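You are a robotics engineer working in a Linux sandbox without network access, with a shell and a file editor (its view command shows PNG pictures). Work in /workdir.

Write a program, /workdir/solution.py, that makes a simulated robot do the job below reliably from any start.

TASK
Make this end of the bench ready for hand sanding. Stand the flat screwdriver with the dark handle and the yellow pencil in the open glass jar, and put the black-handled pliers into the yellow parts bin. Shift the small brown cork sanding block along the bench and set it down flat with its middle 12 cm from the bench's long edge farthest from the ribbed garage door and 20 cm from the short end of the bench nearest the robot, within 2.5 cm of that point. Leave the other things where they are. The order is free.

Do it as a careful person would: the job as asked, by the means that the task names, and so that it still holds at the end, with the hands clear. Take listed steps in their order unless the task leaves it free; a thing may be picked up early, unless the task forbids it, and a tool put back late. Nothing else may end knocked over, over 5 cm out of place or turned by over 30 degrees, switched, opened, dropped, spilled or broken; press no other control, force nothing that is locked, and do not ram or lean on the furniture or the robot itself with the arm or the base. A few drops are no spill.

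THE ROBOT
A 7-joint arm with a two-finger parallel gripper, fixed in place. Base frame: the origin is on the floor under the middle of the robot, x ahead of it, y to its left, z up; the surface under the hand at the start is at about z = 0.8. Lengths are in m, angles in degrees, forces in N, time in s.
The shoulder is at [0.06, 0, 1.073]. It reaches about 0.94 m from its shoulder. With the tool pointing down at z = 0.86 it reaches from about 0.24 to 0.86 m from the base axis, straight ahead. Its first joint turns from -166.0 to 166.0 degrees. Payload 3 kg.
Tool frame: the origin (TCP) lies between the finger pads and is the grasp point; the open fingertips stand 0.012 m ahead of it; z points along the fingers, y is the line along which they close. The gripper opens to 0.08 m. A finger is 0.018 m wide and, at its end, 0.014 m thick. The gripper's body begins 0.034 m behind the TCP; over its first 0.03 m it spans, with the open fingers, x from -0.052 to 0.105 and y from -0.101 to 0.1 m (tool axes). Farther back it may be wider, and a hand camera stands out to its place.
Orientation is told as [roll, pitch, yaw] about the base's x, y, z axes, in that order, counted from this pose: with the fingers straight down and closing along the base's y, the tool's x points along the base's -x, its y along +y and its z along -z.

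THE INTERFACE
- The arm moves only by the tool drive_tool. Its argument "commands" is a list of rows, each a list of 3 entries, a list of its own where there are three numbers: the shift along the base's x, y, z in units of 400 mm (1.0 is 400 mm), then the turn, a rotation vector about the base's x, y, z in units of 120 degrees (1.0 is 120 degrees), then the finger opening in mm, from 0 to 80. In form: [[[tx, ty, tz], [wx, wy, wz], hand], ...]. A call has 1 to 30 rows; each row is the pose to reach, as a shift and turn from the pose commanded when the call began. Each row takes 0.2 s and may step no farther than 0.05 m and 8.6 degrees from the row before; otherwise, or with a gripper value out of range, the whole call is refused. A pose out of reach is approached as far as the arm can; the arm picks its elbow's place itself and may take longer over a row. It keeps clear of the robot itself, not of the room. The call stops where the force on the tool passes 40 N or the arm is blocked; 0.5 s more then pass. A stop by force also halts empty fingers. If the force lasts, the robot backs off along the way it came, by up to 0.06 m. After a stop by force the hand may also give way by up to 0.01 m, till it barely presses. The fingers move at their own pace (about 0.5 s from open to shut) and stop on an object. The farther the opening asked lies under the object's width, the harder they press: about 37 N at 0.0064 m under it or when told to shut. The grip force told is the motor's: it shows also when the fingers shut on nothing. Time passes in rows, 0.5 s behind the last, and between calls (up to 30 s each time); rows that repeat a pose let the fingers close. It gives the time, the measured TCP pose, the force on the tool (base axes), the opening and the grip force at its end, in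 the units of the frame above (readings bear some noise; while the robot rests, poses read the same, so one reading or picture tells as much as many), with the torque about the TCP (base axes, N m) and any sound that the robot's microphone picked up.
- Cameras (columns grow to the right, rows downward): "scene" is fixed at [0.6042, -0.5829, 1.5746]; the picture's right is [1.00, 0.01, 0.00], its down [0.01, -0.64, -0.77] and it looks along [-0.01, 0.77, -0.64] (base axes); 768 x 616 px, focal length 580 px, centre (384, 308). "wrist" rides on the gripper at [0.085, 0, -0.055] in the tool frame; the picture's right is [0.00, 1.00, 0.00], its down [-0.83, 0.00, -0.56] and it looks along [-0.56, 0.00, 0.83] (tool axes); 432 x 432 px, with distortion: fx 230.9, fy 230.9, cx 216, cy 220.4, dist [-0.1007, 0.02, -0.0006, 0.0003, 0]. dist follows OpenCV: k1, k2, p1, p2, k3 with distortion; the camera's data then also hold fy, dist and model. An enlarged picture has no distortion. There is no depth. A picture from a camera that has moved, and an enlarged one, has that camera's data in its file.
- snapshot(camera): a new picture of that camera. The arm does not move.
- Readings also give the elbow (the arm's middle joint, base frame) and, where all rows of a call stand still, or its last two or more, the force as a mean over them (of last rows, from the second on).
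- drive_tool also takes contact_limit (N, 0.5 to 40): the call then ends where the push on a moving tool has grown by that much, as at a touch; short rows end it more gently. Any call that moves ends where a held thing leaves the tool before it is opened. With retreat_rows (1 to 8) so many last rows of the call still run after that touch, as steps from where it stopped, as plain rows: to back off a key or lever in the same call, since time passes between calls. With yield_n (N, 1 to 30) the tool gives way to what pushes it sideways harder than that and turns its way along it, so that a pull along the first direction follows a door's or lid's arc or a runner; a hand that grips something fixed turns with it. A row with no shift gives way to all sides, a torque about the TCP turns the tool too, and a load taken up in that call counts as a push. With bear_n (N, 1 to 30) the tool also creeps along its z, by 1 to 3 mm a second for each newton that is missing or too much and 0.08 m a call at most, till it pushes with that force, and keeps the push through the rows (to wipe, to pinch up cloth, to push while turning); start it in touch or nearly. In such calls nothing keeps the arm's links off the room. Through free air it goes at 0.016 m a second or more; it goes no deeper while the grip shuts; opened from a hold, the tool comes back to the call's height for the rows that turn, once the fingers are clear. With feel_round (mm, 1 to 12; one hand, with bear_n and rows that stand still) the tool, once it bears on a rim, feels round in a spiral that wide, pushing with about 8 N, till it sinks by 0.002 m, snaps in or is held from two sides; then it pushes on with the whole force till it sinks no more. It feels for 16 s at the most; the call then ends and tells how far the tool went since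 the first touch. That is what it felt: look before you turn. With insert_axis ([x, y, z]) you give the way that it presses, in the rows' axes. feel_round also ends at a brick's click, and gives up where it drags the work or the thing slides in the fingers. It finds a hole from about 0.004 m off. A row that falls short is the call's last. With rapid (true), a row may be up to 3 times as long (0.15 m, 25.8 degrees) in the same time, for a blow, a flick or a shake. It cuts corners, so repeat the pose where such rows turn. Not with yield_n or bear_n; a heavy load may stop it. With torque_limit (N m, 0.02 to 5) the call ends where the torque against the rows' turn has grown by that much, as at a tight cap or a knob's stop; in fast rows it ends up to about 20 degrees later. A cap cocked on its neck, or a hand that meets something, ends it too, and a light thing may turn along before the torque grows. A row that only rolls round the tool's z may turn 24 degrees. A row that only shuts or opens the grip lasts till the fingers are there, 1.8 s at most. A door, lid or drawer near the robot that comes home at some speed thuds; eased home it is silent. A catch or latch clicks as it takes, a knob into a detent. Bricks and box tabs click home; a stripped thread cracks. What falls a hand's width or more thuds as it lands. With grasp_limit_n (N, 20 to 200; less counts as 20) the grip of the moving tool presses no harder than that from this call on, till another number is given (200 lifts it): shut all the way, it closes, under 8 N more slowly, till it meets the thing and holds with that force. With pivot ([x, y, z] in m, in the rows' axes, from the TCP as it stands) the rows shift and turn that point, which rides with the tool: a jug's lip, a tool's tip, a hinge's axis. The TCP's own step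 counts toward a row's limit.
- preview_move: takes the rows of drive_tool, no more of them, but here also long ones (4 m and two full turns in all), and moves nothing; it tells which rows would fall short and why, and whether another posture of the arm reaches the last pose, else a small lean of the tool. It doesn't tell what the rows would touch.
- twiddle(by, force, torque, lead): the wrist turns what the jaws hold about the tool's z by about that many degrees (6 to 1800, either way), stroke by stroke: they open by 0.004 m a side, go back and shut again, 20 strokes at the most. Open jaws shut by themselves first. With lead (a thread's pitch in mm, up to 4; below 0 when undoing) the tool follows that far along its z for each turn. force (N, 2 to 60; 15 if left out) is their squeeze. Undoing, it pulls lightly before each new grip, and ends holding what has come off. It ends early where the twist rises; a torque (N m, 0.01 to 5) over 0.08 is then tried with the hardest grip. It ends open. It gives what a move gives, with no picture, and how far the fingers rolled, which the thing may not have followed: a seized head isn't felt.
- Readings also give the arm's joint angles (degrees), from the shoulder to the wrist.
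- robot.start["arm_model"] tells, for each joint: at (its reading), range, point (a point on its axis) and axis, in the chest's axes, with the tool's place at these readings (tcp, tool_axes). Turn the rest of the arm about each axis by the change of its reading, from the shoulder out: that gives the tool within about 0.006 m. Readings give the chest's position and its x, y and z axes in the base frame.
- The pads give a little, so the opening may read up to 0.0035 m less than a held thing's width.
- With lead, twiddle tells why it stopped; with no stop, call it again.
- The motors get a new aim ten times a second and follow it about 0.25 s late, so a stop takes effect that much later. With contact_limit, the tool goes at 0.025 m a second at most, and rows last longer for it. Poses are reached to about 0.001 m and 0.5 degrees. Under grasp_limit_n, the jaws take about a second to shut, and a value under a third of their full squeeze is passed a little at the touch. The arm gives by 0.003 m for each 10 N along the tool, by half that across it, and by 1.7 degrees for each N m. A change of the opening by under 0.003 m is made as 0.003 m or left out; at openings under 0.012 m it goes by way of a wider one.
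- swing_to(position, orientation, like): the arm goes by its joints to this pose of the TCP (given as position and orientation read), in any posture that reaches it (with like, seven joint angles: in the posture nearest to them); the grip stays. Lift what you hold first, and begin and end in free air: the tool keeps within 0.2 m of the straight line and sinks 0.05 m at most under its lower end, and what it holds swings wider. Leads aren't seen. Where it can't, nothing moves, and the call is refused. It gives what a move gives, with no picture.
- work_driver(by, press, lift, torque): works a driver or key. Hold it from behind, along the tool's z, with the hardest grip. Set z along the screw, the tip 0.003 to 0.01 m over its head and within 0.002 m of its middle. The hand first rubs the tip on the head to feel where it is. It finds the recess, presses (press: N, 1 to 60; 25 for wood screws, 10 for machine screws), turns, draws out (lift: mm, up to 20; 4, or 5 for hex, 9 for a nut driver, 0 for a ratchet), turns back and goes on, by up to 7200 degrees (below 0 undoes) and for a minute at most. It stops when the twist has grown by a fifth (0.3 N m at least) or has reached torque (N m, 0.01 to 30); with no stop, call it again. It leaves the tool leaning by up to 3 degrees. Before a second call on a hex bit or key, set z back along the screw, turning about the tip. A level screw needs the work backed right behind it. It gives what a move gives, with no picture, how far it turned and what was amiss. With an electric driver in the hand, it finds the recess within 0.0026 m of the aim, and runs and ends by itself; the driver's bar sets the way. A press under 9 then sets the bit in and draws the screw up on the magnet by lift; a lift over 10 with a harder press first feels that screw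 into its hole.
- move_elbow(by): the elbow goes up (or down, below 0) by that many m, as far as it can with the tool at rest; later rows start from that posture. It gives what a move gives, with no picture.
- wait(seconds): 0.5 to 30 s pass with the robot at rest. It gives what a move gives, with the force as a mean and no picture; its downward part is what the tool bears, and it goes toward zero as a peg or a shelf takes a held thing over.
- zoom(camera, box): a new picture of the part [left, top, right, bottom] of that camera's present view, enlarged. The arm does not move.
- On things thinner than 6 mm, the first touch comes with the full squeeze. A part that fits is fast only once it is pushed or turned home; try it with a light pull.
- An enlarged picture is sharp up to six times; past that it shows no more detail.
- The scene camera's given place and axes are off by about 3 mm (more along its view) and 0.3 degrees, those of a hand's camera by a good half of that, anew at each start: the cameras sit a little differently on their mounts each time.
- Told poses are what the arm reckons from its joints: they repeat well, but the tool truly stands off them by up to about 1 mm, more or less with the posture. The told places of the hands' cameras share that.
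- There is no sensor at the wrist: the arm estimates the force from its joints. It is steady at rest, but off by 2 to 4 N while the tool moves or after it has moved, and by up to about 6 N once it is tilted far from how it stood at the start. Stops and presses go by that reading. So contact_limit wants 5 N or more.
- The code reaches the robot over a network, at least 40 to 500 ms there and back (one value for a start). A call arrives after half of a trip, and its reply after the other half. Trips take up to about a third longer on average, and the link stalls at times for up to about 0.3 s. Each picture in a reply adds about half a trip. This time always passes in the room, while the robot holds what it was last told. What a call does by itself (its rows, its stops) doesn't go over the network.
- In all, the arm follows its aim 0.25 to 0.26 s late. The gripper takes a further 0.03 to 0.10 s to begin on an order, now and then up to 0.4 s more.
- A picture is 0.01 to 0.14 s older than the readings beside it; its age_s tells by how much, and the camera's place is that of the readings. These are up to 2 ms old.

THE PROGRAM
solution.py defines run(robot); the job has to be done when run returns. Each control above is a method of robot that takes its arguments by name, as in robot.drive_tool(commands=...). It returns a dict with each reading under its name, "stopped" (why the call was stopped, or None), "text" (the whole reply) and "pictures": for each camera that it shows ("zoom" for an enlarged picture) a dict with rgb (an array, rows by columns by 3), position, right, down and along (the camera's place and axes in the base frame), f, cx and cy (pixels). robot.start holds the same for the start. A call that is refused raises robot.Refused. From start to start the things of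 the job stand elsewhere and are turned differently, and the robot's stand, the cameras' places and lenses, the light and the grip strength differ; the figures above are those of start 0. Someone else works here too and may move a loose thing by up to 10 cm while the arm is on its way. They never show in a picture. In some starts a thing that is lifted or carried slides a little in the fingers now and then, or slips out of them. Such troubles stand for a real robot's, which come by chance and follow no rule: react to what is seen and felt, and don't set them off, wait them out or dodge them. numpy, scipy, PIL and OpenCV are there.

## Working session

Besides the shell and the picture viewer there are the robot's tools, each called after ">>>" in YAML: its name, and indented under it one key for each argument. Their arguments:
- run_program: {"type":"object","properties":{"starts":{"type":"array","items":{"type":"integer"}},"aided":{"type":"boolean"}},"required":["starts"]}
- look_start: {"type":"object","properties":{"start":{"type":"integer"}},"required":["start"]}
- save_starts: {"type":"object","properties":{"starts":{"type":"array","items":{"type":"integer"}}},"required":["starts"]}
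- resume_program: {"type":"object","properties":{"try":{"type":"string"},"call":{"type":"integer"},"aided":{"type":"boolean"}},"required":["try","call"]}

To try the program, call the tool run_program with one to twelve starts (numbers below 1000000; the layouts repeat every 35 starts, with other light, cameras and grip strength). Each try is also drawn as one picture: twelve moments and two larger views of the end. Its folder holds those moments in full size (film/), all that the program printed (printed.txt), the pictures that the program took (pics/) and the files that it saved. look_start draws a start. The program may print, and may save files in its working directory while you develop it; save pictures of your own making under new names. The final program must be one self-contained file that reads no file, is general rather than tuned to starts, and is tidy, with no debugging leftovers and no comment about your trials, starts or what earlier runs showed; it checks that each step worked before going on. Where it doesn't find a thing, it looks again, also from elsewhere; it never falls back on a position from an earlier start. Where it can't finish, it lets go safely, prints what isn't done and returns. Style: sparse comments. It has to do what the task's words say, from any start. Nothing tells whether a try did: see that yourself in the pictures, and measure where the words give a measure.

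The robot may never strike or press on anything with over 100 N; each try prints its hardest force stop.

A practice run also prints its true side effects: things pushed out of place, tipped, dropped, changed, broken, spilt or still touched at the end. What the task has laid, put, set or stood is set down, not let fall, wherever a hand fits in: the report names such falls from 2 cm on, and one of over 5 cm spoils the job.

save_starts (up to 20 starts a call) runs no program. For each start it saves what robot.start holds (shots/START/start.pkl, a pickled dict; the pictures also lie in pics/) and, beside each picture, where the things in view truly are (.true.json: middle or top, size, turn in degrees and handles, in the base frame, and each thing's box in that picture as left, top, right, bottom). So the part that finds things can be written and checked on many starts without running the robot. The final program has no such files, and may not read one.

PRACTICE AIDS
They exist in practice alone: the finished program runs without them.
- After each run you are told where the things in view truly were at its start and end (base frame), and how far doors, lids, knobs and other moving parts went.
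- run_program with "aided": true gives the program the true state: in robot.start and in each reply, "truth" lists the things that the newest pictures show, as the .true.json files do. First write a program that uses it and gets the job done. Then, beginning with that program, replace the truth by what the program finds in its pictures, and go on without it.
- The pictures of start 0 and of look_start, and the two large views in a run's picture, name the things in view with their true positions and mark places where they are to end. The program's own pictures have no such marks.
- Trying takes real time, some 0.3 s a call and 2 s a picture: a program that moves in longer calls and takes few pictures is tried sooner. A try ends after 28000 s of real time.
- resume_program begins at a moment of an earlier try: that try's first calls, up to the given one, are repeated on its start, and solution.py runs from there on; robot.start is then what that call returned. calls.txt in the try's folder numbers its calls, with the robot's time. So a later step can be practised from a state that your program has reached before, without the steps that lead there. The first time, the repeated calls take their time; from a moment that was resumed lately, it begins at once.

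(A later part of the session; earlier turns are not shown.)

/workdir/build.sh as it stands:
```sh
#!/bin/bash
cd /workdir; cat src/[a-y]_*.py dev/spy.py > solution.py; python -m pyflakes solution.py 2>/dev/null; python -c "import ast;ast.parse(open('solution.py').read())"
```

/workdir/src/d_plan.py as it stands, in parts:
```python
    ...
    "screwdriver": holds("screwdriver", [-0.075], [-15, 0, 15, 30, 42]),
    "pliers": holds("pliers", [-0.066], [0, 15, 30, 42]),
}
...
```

```bash
cd /workdir; cat src/c_shapes.py; cat dev/exp_station.py; ls dev; ls runs | tail -8
```

```text
# ---------------------------------------------------------------- shapes

def tapered_box(levels, step):
    """Surface points of a solid given as (z, x_low, x_high, y_low, y_high) levels."""
    levels = np.array(levels, float)
    points = []
    for k, (a, b) in enumerate(zip(levels, levels[1:])):
        ts = span(0, 1, step / abs(b[0] - a[0]))
        for t in ts:
            z, x0, x1, y0, y1 = a + t * (b - a)
            x, y = combos(span(x0, x1, step), span(y0, y1, step))
            cap = (k == 0 and t == 0) or (k == len(levels) - 2 and t == 1)
            keep = cap | np.isin(x, (x0, x1)) | np.isin(y, (y0, y1))
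            points.append(np.c_[x, y, np.full(len(x), z)][keep])
    return np.vstack(points)


FINGER = tapered_box([(0.012, -0.009, 0.009, 0, 0.0148), (-0.005, -0.009, 0.009, 0, 0.015),
                      (-0.022, -0.0105, 0.0105, 0.012, 0.0265), (-0.034, -0.0105, 0.0105, 0.012, 0.0265)], 0.0065)
PALM = np.vstack([
    tapered_box([(-0.034, -0.019, 0.019, -0.1, 0.1), (-0.05, -0.023, 0.023, -0.104, 0.104)], 0.009),
    tapered_box([(-0.06, -0.025, 0.025, -0.104, 0.104), (-0.1, -0.032, 0.032, -0.104, 0.104),
                 (-0.16, -0.04, 0.04, -0.1, 0.1)], 0.022)])
FITTINGS = [
    tapered_box([(-0.044, -0.053, -0.03, -0.017, 0.017), (-0.084, -0.053, -0.03, -0.017, 0.017)], 0.01),
    tapered_box([(-0.048, 0.085, 0.1, -0.014, 0.014), (-0.06, 0.073, 0.107, -0.014, 0.014),
                 (-0.09, 0.073, 0.107, -0.014, 0.014)], 0.012),
    np.array([(0.03 + 0.045 * t, y, -0.087 + 0.02 * t) for t in span(0, 1, 0.2) for y in (-0.006, 0.006)]),
    np.vstack([0.048 * circle(14) + z * UP for z in span(-0.1, -0.29, 0.03)])]
HAND_BODY = np.vstack([PALM] + FITTINGS)
PAD_Z = 0.0035
CAMERA = frame(np.array([[0, 1, 0], [-0.829, 0, -0.559], [-0.559, 0, 0.829]]).T, [0.085, 0, -0.055])


def fingers(opening):
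    finger = FINGER + [0, opening / 2, 0]
    return [finger, finger * [1, -1, 1]]


def hand_points(opening):
    return np.vstack(fingers(opening) + [HAND_BODY])


class Tool:
    """A long thing made of tubes, each a list of (x, y, radius) stations; +x is its working end."""

    def __init__(self, name, tubes, axis_height, pitch=0.0):
        self.name = name
        self.tubes = [np.array(t, float) for t in tubes]
        self.resting = shift(z=axis_height) @ turn("y", pitch)
        self.reach = max(t[:, 0].max() for t in self.tubes)
        self.balls = np.vstack([np.c_[[np.interp(span(t[0, 0], t[-1, 0], 0.004), t[:, 0], c) for c in t.T]].T
                                for t in self.tubes])

    def points(self, grow=0.0):
        around = np.roll(circle(8), 1, axis=1)
        return np.vstack([[x, y, 0] + (r + grow) * around for x, y, r in self.balls[::2].tolist() + [self.balls[-1]]])


PENCIL = Tool("pencil", [[(-0.0735, 0, 0.0036), (0.057, 0, 0.0038), (0.0735, 0, 0.0008)]], 0.0037)
SCREWDRIVER = Tool("screwdriver", [[
    (-0.1075, 0, 0.009), (-0.103, 0, 0.0135), (-0.085, 0, 0.0157), (-0.043, 0, 0.0157), (-0.02, 0, 0.0108),
    (-0.006, 0, 0.0125), (0.003, 0, 0.008), (0.005, 0, 0.003), (0.1075, 0, 0.003)]], 0.0125, np.radians(3))
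PLIERS = Tool("pliers", [
    [(-0.0865, 0.0205 * k, 0.0058), (-0.04, 0.0208 * k, 0.0062), (-0.01, 0.0185 * k, 0.0066),
     (0.013, 0.0145 * k, 0.0068), (0.016, 0.0135 * k, 0.004), (0.036, 0.007 * k, 0.005),
     (0.069, 0.0062 * k, 0.0062), (0.0865, 0.0035 * k, 0.0035)] for k in (-1, 1)], 0.0075)
PLIERS_HINGE = 0.045
SPREADS = np.radians(span(0, 28, 4))

# Boxes (x_low, x_high, y_low, y_high, height) in the thing's own frame.
BLOCK_BOXES = [(-BLOCK_LENGTH / 2, BLOCK_LENGTH / 2, -BLOCK_WIDTH / 2, BLOCK_WIDTH / 2, BLOCK_HEIGHT)]
SANDER_BOXES = [(-0.065, 0.122, -0.055, 0.055, 0.05), (-0.02, 0.12, -0.04, 0.04, 0.177),
                (-0.115, 0, -0.022, 0.022, 0.165), (-0.085, 0.138, -0.058, 0.058, 0.026),
                (-0.18, -0.11, -0.012, 0.012, 0.13)]
BIN_BOXES = [(-0.1175, 0.1175, -0.075, -0.068, BIN_HEIGHT), (-0.1175, 0.1175, 0.068, 0.075, BIN_HEIGHT),
             (-0.1175, -0.105, -0.075, 0.075, BIN_HEIGHT), (0.11, 0.1175, -0.075, 0.075, BIN_HEIGHT),
             (-0.1175, 0.1175, -0.075, 0.075, BIN_FLOOR)]


def gaping(rows, spread):
    """Rows (x, y, ...) of the pliers' shape when they lie open by an angle."""
    rows = rows.copy()
    rows[:, 1] += np.sign(rows[:, 1]) * np.tan(spread / 2) * np.abs(rows[:, 0] - PLIERS_HINGE)
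    return rows


class Terrain:
    """Heights of whatever the hand has to stay above."""
    CELL, HALF = 0.002, 1.3

    def __init__(self, level=0.0):
        self.heights = np.full((int(2 * self.HALF / self.CELL),) * 2, BENCH_Z + level, np.float32)

    def cells(self, points):
        index = np.clip(((points[..., :2] + self.HALF) / self.CELL).astype(np.int32), 0, len(self.heights) - 1)
        return index[..., 0], index[..., 1]

    def window(self, pose, radius):
        """The cells round a pose, and their coordinates in its frame."""
        low = np.clip(((pose[:2, 3] - radius + self.HALF) / self.CELL).astype(int), 0, len(self.heights))
        high = np.clip(low + int(2 * radius / self.CELL) + 2, 0, len(self.heights))
        x, y = np.meshgrid(*[(np.arange(a, b) + 0.5) * self.CELL - self.HALF - c
                             for a, b, c in zip(low, high, pose[:2, 3])], indexing="ij")
        c, s = np.cos(heading(pose)), np.sin(heading(pose))
        return self.heights[low[0]:high[0], low[1]:high[1]], c * x + s * y, c * y - s * x

    def add_boxes(self, pose, boxes, side, top):
        cells, x, y = self.window(pose, 1.5 * np.abs(boxes)[:, :4].max() + side)
        for x0, x1, y0, y1, height in boxes:
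            inside = np.hypot(x - np.clip(x, x0, x1), y - np.clip(y, y0, y1)) <= side
            cells[inside] = np.maximum(cells[inside], BENCH_Z + height + (top if height > 0.01 else 0))

    def add_ring(self, pose, inner, outer, height):
        cells, x, y = self.window(pose, outer)
        inside = (np.hypot(x, y) >= inner) & (np.hypot(x, y) <= outer)
        cells[inside] = np.maximum(cells[inside], BENCH_Z + height)

    def add_balls(self, pose, balls, side, top):
        for centre, radius in zip(apply(pose, balls * [1, 1, 0]), balls[:, 2]):
            self.add_ring(shift(*centre), 0, radius + side, centre[2] - BENCH_Z + radius + top)

    def headroom(self, points):
        return points[..., 2] - self.heights[self.cells(points)]

    def clearance(self, points):
        """How far each set of points could sink."""
        return self.headroom(points).min(-1)

    def gap(self, poses, points):
        poses, points = poses.reshape(-1, 4, 4).astype(np.float32), points.astype(np.float32)
        return np.concatenate([self.clearance(apply(poses[k:k + 400], points)) for k in range(0, len(poses), 400)]
                              + [np.zeros(0)])


def run(robot):
    global SPY
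    SPY=Spy(robot); job=Job(SPY); SPY.job=job; pl=job.planner
    job.fresh_grips=['pliers']*3
    job.survey(); res=[]
    todo=[(-.066,30),(-.04,30),(-.05,30),(-.03,30),(-.066,15),(-.04,15),(-.05,15)]; fails=0
    while todo and fails<6:
        x,tilt=todo[0]
        try:
            H=holds('pliers',[x],[tilt]); 
            if not np.isfinite(pl.taking('pliers',H).min()) or pl.from_edge(job.things['pliers'][:3,3])<.1:
                places,cost=pl.free_places('pliers',[job.goal]); T=pl.terrain('pliers')
                cost+=np.min([pl.reaching('pliers',places@h,T) for h in holds('pliers',[-.066],[30])],0); few=np.argsort(cost)[:100]
                hold=pl.carrying('pliers',places[few],cost[few])[1]
                job.lay(*job.take('pliers',lambda:(hold,(places[few],cost[few])))); fails+=.5; continue
            todo.pop(0); res.append(f'{x*1000:.0f}/{tilt}:')
            job.take('pliers',lambda:(H[np.argmin(pl.taking('pliers',H))],None))
            a=job.arm.aim
            job.move([shift(0,.06,0)@a,shift(0,-.06,0)@a,a])
            job.recheck_hold(job.eyes.look(job.arm.pose[:3,3]-.1*UP,.2))
            res[-1]+=f"sag{np.degrees(job.load.sag()):.0f} true{SPY.t['pliers']['tilt']} w{job.load.width*1000:.1f}>{job.arm.opening*1000:.1f}"
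            job.put_aside()
            if job.load or 'pliers' in job.fallen: job.survey()
        except job.setbacks as e:
            res.append(f'[{str(e)[:22]}]'); fails+=1; job.put_aside(); job.survey()
            if 'pliers' not in job.things: job.survey()
            if 'pliers' not in job.things: break
    print(' | '.join(res)); open('log.txt','w').write('\n'.join(OUT))
a.png
b.png
blk.py
c.png
chk.py
collect.py
common.py
cork.py
cork2.py
cork3.py
exp1.py
exp2.py
exp_station.py
h_job_old.py
inh.py
jarlow.py
jarlow2.py
jarlow3.py
lg.py
lib.py
m0.png
m1.png
m2.png
m3.png
m4.png
midhold.py
mk_held.py
mkrel.py
mon.sh
o0.txt
o1.txt
p219.py
p231.py
pl.py
rel.py
rel_a.txt
rel_b.txt
rel_c.txt
rel_d.txt
rel_e.txt
slides.py
slipstat.py
slipstat2.py
spy.py
sum.py
t_121.py
t_87.py
t_96.py
t_after.py
t_b.py
t_blk.py
t_bm.py
t_bm1.py
t_bm2.py
t_bm3.py
t_c.py
t_caught.py
t_cl.py
t_col.py
t_conf.py
t_conf2.py
t_crop.py
t_crop2.py
t_d.py
t_dec.py
t_door.py
t_door2.py
t_drop.py
t_ds.py
t_foot.py
t_held.py
t_ih.py
t_ih2.py
t_ik.py
t_in.py
t_la.py
t_lean.py
t_mem.py
t_n2.py
t_n3.py
t_n4.py
t_n5.py
t_n6.py
t_nudge.py
t_o.py
t_open.py
t_open2.py
t_p.py
t_plan.py
t_pole.py
t_q.py
t_r.py
t_ref.py
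t_rf.py
t_roll.py
t_s.py
t_slip.py
t_slope.py
t_sv.py
t_touch.py
t_turn.py
t_tw.py
t_x.py
v_held.py
vw.py
076_start245
076_start246
077_start246
078_start103
078_start113
078_start121
078_start179
078_start246
```

```bash
cd /workdir; cat src/a_head.py src/b_arm.py; cat dev/spy.py; cat dev/sum.py
```

```text
"""Tidy the end of the bench: pencil and screwdriver into the jar, pliers into the bin, cork block to its place."""
import contextlib
import functools

import cv2
import numpy as np
from scipy import ndimage, optimize, spatial
from scipy.spatial.transform import Rotation

UP = np.array([0.0, 0.0, 1.0])
TOOL_DOWN = np.diag([-1.0, 1.0, -1.0])

BENCH_Z = 0.8
BENCH_WIDTH = 0.84
GOAL_FROM_END, GOAL_FROM_EDGE = 0.20, 0.12
JAR_HEIGHT, JAR_FLOOR, JAR_MOUTH, JAR_RADIUS = 0.158, 0.007, 0.041, 0.048
BIN_LENGTH, BIN_WIDTH, BIN_HEIGHT, BIN_LIP, BIN_FLOOR = 0.235, 0.15, 0.125, 0.07, 0.003
BLOCK_LENGTH, BLOCK_WIDTH, BLOCK_HEIGHT = 0.11, 0.062, 0.03


class Trouble(Exception):
    """A step did not work out; the job may try it again."""


class Slip(Trouble):
    """A thing has left the fingers."""


class Stuck(Trouble):
    """The fingers cannot get hold of a thing where it lies."""


# ---------------------------------------------------------------- geometry

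def turn(axis, angle):
    """Rigid transforms for turns about the x, y or z axis."""
    angle = np.asarray(angle, float)
    i, j = {"x": (1, 2), "y": (2, 0), "z": (0, 1)}[axis]
    out = np.tile(np.eye(4), angle.shape + (1, 1))
    out[..., i, i] = out[..., j, j] = np.cos(angle)
    out[..., j, i], out[..., i, j] = np.sin(angle), -np.sin(angle)
    return out


def shift(x=0.0, y=0.0, z=0.0):
    offset = np.stack(np.broadcast_arrays(x, y, z), -1)
    out = np.tile(np.eye(4), offset.shape[:-1] + (1, 1))
    out[..., :3, 3] = offset
    return out


def frame(rotation, position):
    out = np.eye(4)
    out[:3, :3], out[:3, 3] = rotation, position
    return out


def flat(x, y, heading=0.0):
    """Frame on the bench top."""
    return shift(x, y, BENCH_Z) @ turn("z", heading)


def heading(pose):
    return np.arctan2(pose[..., 1, 0], pose[..., 0, 0])


def apply(pose, points):
    return np.asarray(points) @ np.swapaxes(pose[..., :3, :3], -1, -2) + pose[..., None, :3, 3]


def unit(v):
    return v / np.maximum(np.linalg.norm(v, axis=-1, keepdims=True), 1e-9)


def rotvec(a, b):
    """Rotation vector, in base axes, that turns pose a into pose b."""
    return Rotation.from_matrix(b[..., :3, :3] @ np.swapaxes(a[..., :3, :3], -1, -2)).as_rotvec()


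def apart(a, b):
    return np.linalg.norm(b[..., :3, 3] - a[..., :3, 3], axis=-1), np.linalg.norm(rotvec(a, b), axis=-1)


def blend(a, b, t):
    return frame(Rotation.from_rotvec(t * rotvec(a, b)).as_matrix() @ a[:3, :3], (1 - t) * a[:3, 3] + t * b[:3, 3])


def combos(*values):
    return [v.ravel() for v in np.meshgrid(*values, indexing="ij")]


def span(low, high, step):
    return np.linspace(low, high, int(np.ceil(abs(high - low) / step - 1e-6)) + 1)


def circle(count):
    angle = np.arange(count) * 2 * np.pi / count
    return np.c_[np.cos(angle), np.sin(angle), np.zeros(count)]


# ---------------------------------------------------------------- arm

FELL_SHORT = "the arm fell short"
WRIST_BEHIND_TOOL, WRIST_OFF_AXIS = 0.21, 0.088
EASY_STRETCH, FULL_STRETCH = 0.7, 0.711


class Kinematics:
    def __init__(self, start):
        model = start["arm_model"]
        chest = frame(np.array(start["chest axes"]).T, start["chest position"])
        self.points = apply(chest, model["point"])
        self.axes = unit(np.array(model["axis"]) @ chest[:3, :3].T)
        self.tool = chest @ frame(Rotation.from_matrix(np.array(model["tool_axes"]).T).as_matrix(), model["tcp"])
        self.at = np.radians(model["at"])
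        self.low, self.high = np.radians(model["range"]).T
        self.low[3] = np.radians(44)  # the elbow stays short of full stretch
        self.shoulder = self.points[1]

    def forward(self, q):
        """Tool poses, joint points and joint axes for rows of joint angles."""
        pose = np.tile(np.eye(4), (len(q), 1, 1))
        points, axes = [], []
        for point, axis, angle in zip(self.points, self.axes, (q - self.at).T):
            points.append(pose[:, :3, :3] @ point + pose[:, :3, 3])
            axes.append(pose[:, :3, :3] @ axis)
            step = np.tile(np.eye(4), (len(q), 1, 1))
            step[:, :3, :3] = Rotation.from_rotvec(angle[:, None] * axis).as_matrix()
            step[:, :3, 3] = point - step[:, :3, :3] @ point
            pose = pose @ step
        return pose @ self.tool, np.stack(points, 1), np.stack(axes, 1)

    def bearing(self, points):
        return np.arctan2(points[..., 1] - self.shoulder[1], points[..., 0] - self.shoulder[0])

    def stretch(self, poses):
        """The least distance from shoulder to wrist that each pose takes."""
        offset = self.shoulder - poses[..., :3, 3] + WRIST_BEHIND_TOOL * poses[..., :3, 2]
        along = (offset * poses[..., :3, 2]).sum(-1)
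        return np.hypot(along, np.linalg.norm(np.cross(offset, poses[..., :3, 2]), axis=-1) - WRIST_OFF_AXIS)

    def raised(self, poses, heights):
        """The poses higher up, and drawn in where that would overstretch the arm."""
        limit = np.maximum(self.stretch(poses), EASY_STRETCH)
        poses = shift(z=heights) @ poses
        inward = unit((self.shoulder - poses[..., :3, 3]) * [1, 1, 0])
        for _ in range(3):
            poses[..., :3, 3] += inward * np.maximum(0, self.stretch(poses) - limit)[..., None]
        return poses

    def solve(self, poses, seed=None):
        """Elbow-up joint angles for the poses, and how awkward each is (infinite when out of reach)."""
        if seed is None:
            bearing = self.bearing(poses[:, :3, 3] - 0.2 * poses[:, :3, 2])
            r = poses[:, :3, :3] @ TOOL_DOWN
            yaw = np.arctan2(r[:, 1, 0] - r[:, 0, 1], r[:, 0, 0] + r[:, 1, 1])
            middle = (self.low[6] + self.high[6]) / 2
            q = np.tile(np.radians([0.0, 10, 0, 105, 0, 65, 0]), (len(poses), 1))
            q[:, 0], q[:, 6] = bearing, (bearing - yaw - middle + np.pi) % (2 * np.pi) - np.pi + middle
        else:
            q = np.array(np.broadcast_to(seed, (len(poses), 7)))
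        for step in range(36):
            tool, points, axes = self.forward(q)
            error = np.c_[poses[:, :3, 3] - tool[:, :3, 3], 0.3 * rotvec(tool, poses)]
            jacobian = np.concatenate([np.cross(axes, tool[:, None, :3, 3] - points), 0.3 * axes], 2)
            ease = -q * np.array([0, 0, 0.5, 0, 0.08, 0, 0]) * (step < 26)
            error -= np.einsum("nji,nj->ni", jacobian, ease)
            normal = np.swapaxes(jacobian, 1, 2) @ jacobian + 1e-4 * np.eye(6)
            move = ease + (jacobian @ np.linalg.solve(normal, error[..., None]))[..., 0]
            q = np.clip(q + move / np.maximum(1, np.abs(move).max(1, keepdims=True) / 0.3), self.low, self.high)
        distance, angle = apart(self.forward(q)[0], poses)
        room = np.degrees(np.minimum(q - self.low, self.high - q))
        cost = (np.maximum(0, 1 - room / [25, 25, 25, 14, 25, 60, 35]) ** 2 @ [1, 1, 1, 1, 1, 3, 2]
                + 0.2 * q[:, 4] ** 2 + 0.2 * q[:, 2] ** 2)
        reached = (distance < 0.001) & (angle < 0.01) & (np.delete(room, 3, 1).min(1) > 6)
        return q, np.where(reached, cost, np.inf)

    def solids(self, q):
        """Convex hulls round the links, for blanking them out of pictures."""
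        tool, points, _ = (a[0] for a in self.forward(q[None]))
        ball = np.vstack([circle(8), circle(8)[:, [0, 2, 1]], circle(8)[:, [2, 0, 1]]])
        knots = [points[1] - 0.33 * UP, points[1], points[3], points[5], points[6], tool[:3, 3] - 0.14 * tool[:3, 2]]
        radii = (0.11, 0.115, 0.115, 0.1, 0.07, 0.055)
        return [np.vstack([knots[k] + radii[k] * ball, knots[k + 1] + radii[k + 1] * ball]) for k in range(5)]

    def links(self, q):
        """Points on the underside of the wrist and forearm."""
        _, points, axes = self.forward(q)
        elbow, wrist, side = points[:, 3], points[:, 5], axes[:, 5]
        balls = [(wrist + k * side, 0.058) for k in (-0.075, 0, 0.075)]
        balls += [(wrist + t * (elbow - wrist) + k * side, 0.05) for t in (0.25, 0.5, 0.8) for k in (-0.06, 0.06)]
        shell = np.vstack([circle(10), circle(8) * 0.7 - UP * 0.71, -UP])
        return np.concatenate([centre[:, None] + radius * shell for centre, radius in balls], 1)


class Arm:
    def __init__(self, robot):
        self.robot = robot
        self.kinematics = Kinematics(robot.start)
        self.grip = 0.08
        self.read(robot.start)

    def read(self, reply, aim=None):
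        orientation = Rotation.from_euler("xyz", reply["orientation"], degrees=True).as_matrix()
        self.pose = frame(orientation @ TOOL_DOWN, reply["position"])
        self.joints = np.radians(reply["joint angles"])
        self.opening = reply["opening"]
        self.aim = self.pose
        if aim is not None and not reply["stopped"] and self.is_at(aim):
            self.aim = aim
        return reply["stopped"]

    def is_at(self, pose):
        distance, angle = apart(self.pose, pose)
        return distance < 0.005 and angle < 0.035

    def rows(self, poses):
        return [[((p[:3, 3] - self.aim[:3, 3]) / 0.4).tolist(), (np.degrees(rotvec(self.aim, p)) / 120).tolist(),
                 float(np.clip(self.grip * 1000, 0, 80))] for p in poses]

    def follow(self, poses, step=0.035, **options):
        """Drive through the poses; gives the reason if the arm stopped early."""
        path, last = [], self.aim
        for pose in poses:
            distance, angle = apart(last, pose)
            count = int(max(distance / step, angle / np.radians(7))) + 1
            path += [blend(last, pose, (k + 1) / count) for k in range(count)]
            last = pose
        while path:
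            part = path[:30]
            part = part[:next((k for k, p in enumerate(part) if apart(self.aim, p)[1] > 2.9), 30)]
            path = path[len(part):]
            stopped = self.read(self.robot.drive_tool(commands=self.rows(part), **options), part[-1])
            if stopped:
                return stopped
            if not self.is_at(part[-1]):
                self.read(self.robot.wait(seconds=0.5), part[-1])
                if not self.is_at(part[-1]):
                    return FELL_SHORT
        return None

    def set_grip(self, opening):
        self.grip = opening
        self.follow([self.aim] * 4)

    def open_on_the_way(self, poses, opening):
        """Drive through a few close poses, opening the fingers half way."""
        rows = self.rows(poses[:len(poses) // 2])
        self.grip = opening
        self.read(self.robot.drive_tool(commands=rows + self.rows(poses[len(poses) // 2:])))

    def lift_elbow(self, joints):
        """Bring the elbow back up if it has sunk well under where it is in the given posture."""
        planned, now = self.kinematics.forward(np.array([joints, self.joints]))[1][:, 3, 2]
        if now < planned - 0.04:
            self.read(self.robot.move_elbow(by=float(planned - now)), self.aim)

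    def swing(self, pose, joints):
        angles = Rotation.from_matrix(pose[:3, :3] @ TOOL_DOWN).as_euler("xyz", degrees=True)
        try:
            reply = self.robot.swing_to(position=pose[:3, 3].tolist(), orientation=angles.tolist(),
                                        like=np.degrees(joints).tolist())
        except self.robot.Refused as refusal:
            return str(refusal)
        return self.read(reply, pose) or (None if self.is_at(pose) else FELL_SHORT)

    def is_wound_up(self):
        """Whether the hand is high and the elbow far back and to one side, where the robot's own body may trap it."""
        return self.pose[2, 3] > BENCH_Z + 0.3 and self.joints[1] < -0.6 and abs(self.joints[2]) > 0.6

    def unwind(self, pose):
        """Swing to a pose in the usual posture; if there is no way, first open the elbow, then stand the arm up."""
        goal = self.kinematics.solve(pose[None])[0][0]
        for elbow, lean in ((50, 1), (25, 0)):
            if self.swing(pose, goal) is None:
                return
            q = self.joints * [1, lean, 1, 1, 1, 1, 1]
            q[3] = np.radians(elbow)
            self.swing(self.kinematics.forward(q[None])[0][0], q)
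        self.swing(pose, goal)


import pickle, time, traceback
TN={'pencil':'pencil','screwdriver':'flat screwdriver','pliers':'pliers','block':'sanding block','jar':'brush jar','bin':'parts bin','sander':'sheet sander'}
OUT=[]; SPY=None; PICS=[]; STATES=[]
def packed(p): return dict(p,rgb=cv2.imencode('.png',p['rgb'])[1])
def log(*a): OUT.append(' '.join(str(x) for x in a))
def note(name,pose,*sc):
    w=SPY and SPY.t.get(TN.get(name.split()[0])); e=''
    if w: e='err '+str(((pose[:2,3]-w['centre'][:2])*1000).round())
    log('   see',name,pose[:3,3].round(3),round(float(np.degrees(heading(pose)))),e,np.round(sc,2))
def note_hold(name,a,b):
    f=lambda h:f"{(np.linalg.inv(h)[:3,3]*1000).round()} {np.degrees(np.arctan2(h[0,2],h[0,0])):.0f}"
    log('   hold',name,f(a),'->',f(b))
def note_text(t): log('  ',t)
class Spy:
    def __init__(s,r): s.r=r; s.start=r.start; s.Refused=r.Refused; s.t={x['name']:x for x in r.start.get('truth',[])}; s.n=0; s.job=None
    def __getattr__(s,k):
        def f(**a):
            o=getattr(s.r,k)(**a); s.n+=1; held=s.job and s.job.load and s.job.load.name
            for x in o.get('truth',[]):
                old=s.t.get(x['name'])
                if old and 'centre' in x and x['name']!=TN.get(held) and np.linalg.norm(np.subtract(old['centre'],x['centre']))>.003: log('   MOVED',x['name'],old['centre'],x['centre'],old.get('yaw'),x.get('yaw'),'tilt',x.get('tilt'))
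                s.t[x['name']]=x
            if o.get('pictures') and s.job:
                arm=s.job.arm
                PICS.append(dict(n=s.n,cam=a['camera'],pic=packed(list(o['pictures'].values())[0]),pose=arm.pose,q=arm.joints,opening=arm.opening,truth=dict(s.t),things=dict(s.job.things),held=s.job.load and (s.job.load.name,s.job.load.hold)))
            if k in('snapshot','zoom'): return o
            if 'position' in o:
                w=s.t.get(TN.get(held)); m=''
                if w:
                    R=Rotation.from_euler('xyz',o['orientation'],degrees=True).as_matrix()@TOOL_DOWN
                    m=f"{held} t{w['tilt']} inhand {(R.T@(np.array(w['centre'])-o['position'])*1000).round(0)}"
                log(s.n,k[:5],o['time'],np.round(o['position'],3).tolist(),'q',np.round(o['joint angles']).astype(int).tolist(),'F',o['wrist_force'][2],'op',o['opening'],m,(o['stopped'] or '')[:90],o.get('sound') or '')
            return o
        return f
def run(robot):
    global SPY
    import faulthandler; faulthandler.enable()
    t0=time.process_time(); SPY=Spy(robot); job=Job(SPY); SPY.job=job
    import builtins
    def p(*a):
        log('PRINT',*a); builtins.print(*a); pl=job.planner
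        STATES.append(dict(n=SPY.n,msg=a,things=dict(pl.things),standing=dict(pl.standing),failures=list(pl.failures),margin=pl.margin,load=job.load and dict(vars(job.load)),goal=job.goal))
    globals()['print']=p
    for m in ('take','put_in','lay','confirm','survey','put_aside','drag'):
        def wrap(m=m,f=getattr(job,m)):
            def g(*a): log('==',m,*[x for x in a if isinstance(x,str)],f'cpu {time.process_time()-t0:.0f}'); return f(*a)
            return g
        setattr(job,m,wrap())
    for m,tag in (('search',''),('track',''),('in_jar',' in jar')):
        def wrap(tag=tag,f=getattr(Finder,m)):
            def g(self,*a):
                r=f(self,*a)
                if r[0] is not None and (tag or len(a)!=4): note(self.name+tag,*r)
                return r
            return g
        setattr(Finder,m,wrap())
    rh,lo=job.recheck_hold,job.lower
    def rh2(v): h=job.load.hold; r=rh(v); note_hold(job.load.name,h,job.load.hold); return r
    def lo2(w,*a,**k):
        r=lo(w,*a,**k)
        if job.load: note_text(f'put {job.load.name}: cost 0 left {r:.3f}')
        return r
    job.recheck_hold,job.lower=rh2,lo2
    ev=job.evidence_inside
    def ev2(n,v): e=ev(n,v); log('   dark share' if n=='pliers' else '   evidence',f'{e:.2f}'); return e
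    job.evidence_inside=ev2
    if globals().get('FAKE'):
        rng=np.random.default_rng(int(abs(robot.start['position'][0])*1e4+robot.start['pictures']['scene']['rgb'].sum())%10000); seen=set()
        def fake(n):
            if n in seen or rng.random()<.25: seen.add(n); return
            seen.add(n); pl=job.planner; T=pl.terrain(n); p=job.things[n]
            P=(np.vstack([x.points for x in PARTS[n]]) if n in('bin','jar') else body_points(n))*[1,1,0]
            for _ in range(200):
                a=rng.uniform(0,6.28); q=shift(*(rng.uniform(.04,.1)*np.array([np.cos(a),np.sin(a),0])))@slide(p,np.array([[0,0,rng.uniform(-.5,.5)*(n!='jar')]]))[0]
                Q=apply(q,P); Q[:,2]=BENCH_Z+.002
                if T.clearance(Q)>0 and pl.from_edge(Q).min()>.01 and pl.clutter.clearance(Q)>0: job.things[n]=q; log('== FAKE',n,((q-p)[:2,3]*1000).round()); return
        take,put_in=job.take,job.put_in
        job.take=lambda n,c:(fake(n),take(n,c))[1]
        job.put_in=lambda:(fake(CONTAINERS[job.load.name]),put_in())[1]
    if globals().get('DROPS'):
        rng=np.random.default_rng(int(abs(robot.start['position'][0])*1e4+robot.start['pictures']['scene']['rgb'].sum())%10000+DROPS); count={}; follow=job.arm.follow; plan={}
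        def f2(poses,step=0.035,**o):
            load=job.load
            if load is None or o or step!=0.035: return follow(poses,step,**o)
            if id(load) not in plan: plan[id(load)]=[load,rng.uniform(.04,.2) if count.get(load.name,0)<{'pliers':3,'block':1,'pencil':1,'screwdriver':1}[load.name] else 99]
            pl_=plan[id(load)]; last=job.arm.aim
            for k,p in enumerate(poses):
                pl_[1]-=apart(last,p)[0]; last=p
                if pl_[1]<0 and p[2,3]>.84:
                    follow(poses[:k+1],step); count[load.name]=count.get(load.name,0)+1; log('== DROP',load.name,job.arm.pose[:3,3].round(2))
                    job.arm.grip=min(.08,job.arm.opening+.008); follow([job.arm.aim]*4); job.arm.grip=0; follow([job.arm.aim]*4)
                    SPY.snapshot(camera='scene'); w=SPY.t[TN[load.name]]; log('== LANDED',f"z{w['centre'][2]}t{w['tilt']}"); return None
            return follow(poses,step)
        job.arm.follow=f2
    if globals().get('HELD'):
        H=pickle.loads(bytes.fromhex(HELD)); job.goal=H['goal']; job.planner.bench=H['bench']; job.things.update(H['things']); job.planner.standing.update(H['standing']); job.done|=set(H['standing']); job.tours=1
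        for k,(e,c) in H['cams'].items(): job.eyes.cameras[k].error,job.eyes.cameras[k].bench_colour=e,c
        job.arm.grip=0; job.load=Load('pliers',H['load']['origin'],H['load']['origin']@H['load']['taken'],H['load']['width'])
        job.recheck_hold(job.eyes.look(job.arm.pose[:3,3]-.1*UP,.2)); job.put_aside()
    try: job.run()
    except Exception: log(traceback.format_exc()); raise
    finally:
        log('goal',job.goal,'cpu',round(time.process_time()-t0),'MB',__import__('resource').getrusage(0).ru_maxrss//1024)
        open('log.txt','w').write('\n'.join(OUT))
        pickle.dump(dict(pics=PICS,states=STATES,goal=job.goal,bench=job.planner.bench,cams={k:(c.error,c.bench_colour) for k,c in job.eyes.cameras.items()},start={k:v for k,v in robot.start.items() if k!='pictures'}),open('pics.pkl','wb'))
_ds=door_side
def door_side(views,bench):
    ribs={}
    for side in (-1,1):
        grid = Grid(bench, (-0.3, 1.5), sorted((0.46 * side, 1.2 * side)), 0.005); counts=[]
        for view in views:
            slope = np.gradient(masked_blur(view.sample(view.light, grid.points), 1), axis=0)
            line = np.nansum(np.clip(slope / 0.03, -1, 1), 1) / np.maximum(np.isfinite(slope).sum(1), 80)
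            counts.append(ndimage.label(line > 0.5)[1] + ndimage.label(line < -0.5)[1])
        ribs[side]=counts
    r=_ds(views,bench); log('   door',ribs,r); return r
import sys,glob,re
for pat in sys.argv[1:]:
  for d in sorted(glob.glob(f'/workdir/runs/{pat}*'),key=lambda d:int(d.split('start')[1])):
    try: L=open(d+'/log.txt').read().split('\n')
    except Exception: print(d,'no log'); continue
    o=[]; step=''; n=0
    for l in L:
        m=re.match(r'(\d+) ',l)
        if m: n=m[1]
        if l.startswith('=='):
            w=l.split(); step=w[1]; o.append({'take':'T','put_in':'P','lay':'L','confirm':'C','survey':'SURVEY','put_aside':'ASIDE'}.get(w[1],w[1])+(':'+w[2][:3] if w[1]=='take' else ':'+w[2] if w[1]=='LANDED' else ''))
        elif l.startswith('PRINT') or 'Error' in l: o.append(f'\n    !!{n} '+l[:150]+'\n   ')
        elif 'put ' in l[:8]: o.append('(g%s l%s)'%tuple(f'{float(x)*1000:.0f}' if 'inf' not in x else x for x in l.split()[3::2]))
        elif 'MOVED' in l:
            a,b=[eval(x) for x in re.findall(r'\[.*?\]',l)]; dist=sum((x-y)**2 for x,y in zip(a[:2],b[:2]))**.5
            name=l.split('MOVED ')[1].split(' [')[0]
            if dist>.03 or (name not in('pencil','pliers','flat screwdriver') ) or step=='take': o.append(f'<{n} {name[:12]} {dist*1000:.0f}>')
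            elif name=='pliers' and step=='put_in': o.append(f'[drop {1000*(a[2]-b[2]):.0f} t{l.split()[-1]}]')
        elif 'hold' in l[:9]:
            a,b=l.split('->'); a=a[a.index('['):]
            if a.strip()!=b.strip(): o.append(f'{{{n} {a}->{b}}}'.replace('.','').replace('  ',' '))
        elif 'in jar' in l or 'dark share' in l: o.append(l.split()[-1].strip('[]'))
        elif m and ('left the' in l or 'thud' in l or 'blocked' in l or 'passed' in l): o.append(f'\n    ##{n} '+l[l.index(' op '):][:170]+'\n   ')
    print(d.split('/')[-1],' '.join(o),L[-1].split(']')[-1])
```

```bash
cd /workdir; for d in runs/078*; do echo $d; cat $d/printed.txt | head -20; done; grep -n "pliers" src/g_things.py | head -30
```

```text
runs/078_start103
Traceback (most recent call last):
  File "solution.py", line 2142, in run
    job.lay(*job.take('pliers',lambda:(hold,(places[few],cost[few])))); fails+=.5; continue
             ~~~~~~~~^^^^^^^^^^^^^^^^^^^^^^^^^^^^^^^^^^^^^^^^^^^^^^^^
  File "solution.py", line 1790, in take
    self.travel(self.things[name] @ hold)
                ~~~~~~~~~~~~~~~~~~^~~~~~
ValueError: matmul: Input operand 1 does not have enough dimensions (has 0, gufunc core with signature (n?,k),(k,m?)->(n?,m?) requires 1)
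runs/078_start113
-66/30:sag0 true1 w54.2>54.2 | -40/30:sag0 true1 w54.2>54.2 | -50/30:sag0 true3 w54.6>54.6 | -30/30:sag0 true0 w54.2>54.2 | -66/15:sag0 true1 w54.2>54.2 | -40/15:sag12 true12 w54.6>54.6 | -50/15:sag0 true0 w54.6>54.6
runs/078_start121
[the pliers slipped out] | -66/30:sag0 true2 w54.1>54.1 | -40/30:sag0 true1 w54.1>54.1 | -50/30:sag0 true1 w54.5>54.5 | -30/30:sag-2 true1 w53.8>53.8 | -66/15:sag4 true8 w54.1>53.5 | -40/15:sag0 true1 w54.5>54.5 | -50/15:sag0 true1 w54.5>54.5
runs/078_start179
-66/30: | [the pliers slipped out] | -40/30:sag0 true179 w54.6>54.6 | -50/30:sag0 true179 w54.9>54.7 | -30/30:sag0 true179 w54.2>54.2 | -66/15:sag0 true179 w54.2>54.2 | -40/15:sag4 true171 w54.6>54.6 | -50/15:sag5 true175 w54.9>54.9
runs/078_start246
[the pliers slipped out] | -66/30:sag88 true90 w54.4>51.8 | -40/30:sag0 true1 w54.4>54.4 | -50/30:sag0 true1 w54.7>54.7 | -30/30:sag4 true8 w54.0>54.0 | -66/15:sag0 true1 w54.4>54.4 | -40/15: | [the pliers slipped out] | -50/15:sag-2 true179 w54.4>54.4
70:def pliers_parts(spread):
87:    "pliers": pliers_parts(0),
94:              "screwdriver": 0.29, "pliers": 0.29, "pencil": 0.5}
95:SEEN_INSIDE = {"pencil": 0.45, "screwdriver": 0.22, "pliers": 0.012}
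111:        parts = pliers_parts(spread) if spread else self.parts
136:        if self.name != "pliers":
152:        if self.name == "pliers" and 0.1 < self.likeness(pose) < 0.55:
157:        """The best pose of pliers that lie open by an angle, from one that fits their head and one handle."""
233:        """The hold that the pictures show: a thing may slide between the pads, a tool may turn, pliers may skew too."""
235:        turns, swings = self.name in TOOLS, self.name == "pliers"
```

```bash
cd /workdir; sed -i 's/holds("pliers", \[-0.066\], \[0, 15, 30, 42\])/holds("pliers", [-0.048], [0, 15, 30, 42])/' src/d_plan.py; grep -n '"pliers": holds' src/d_plan.py; ./build.sh; df -h /workdir | tail -1; du -sh runs
```

```text
49:    "pliers": holds("pliers", [-0.048], [0, 15, 30, 42]),
/dev/vda        252G  4.4G   77G   6% /
2.8G	runs
```

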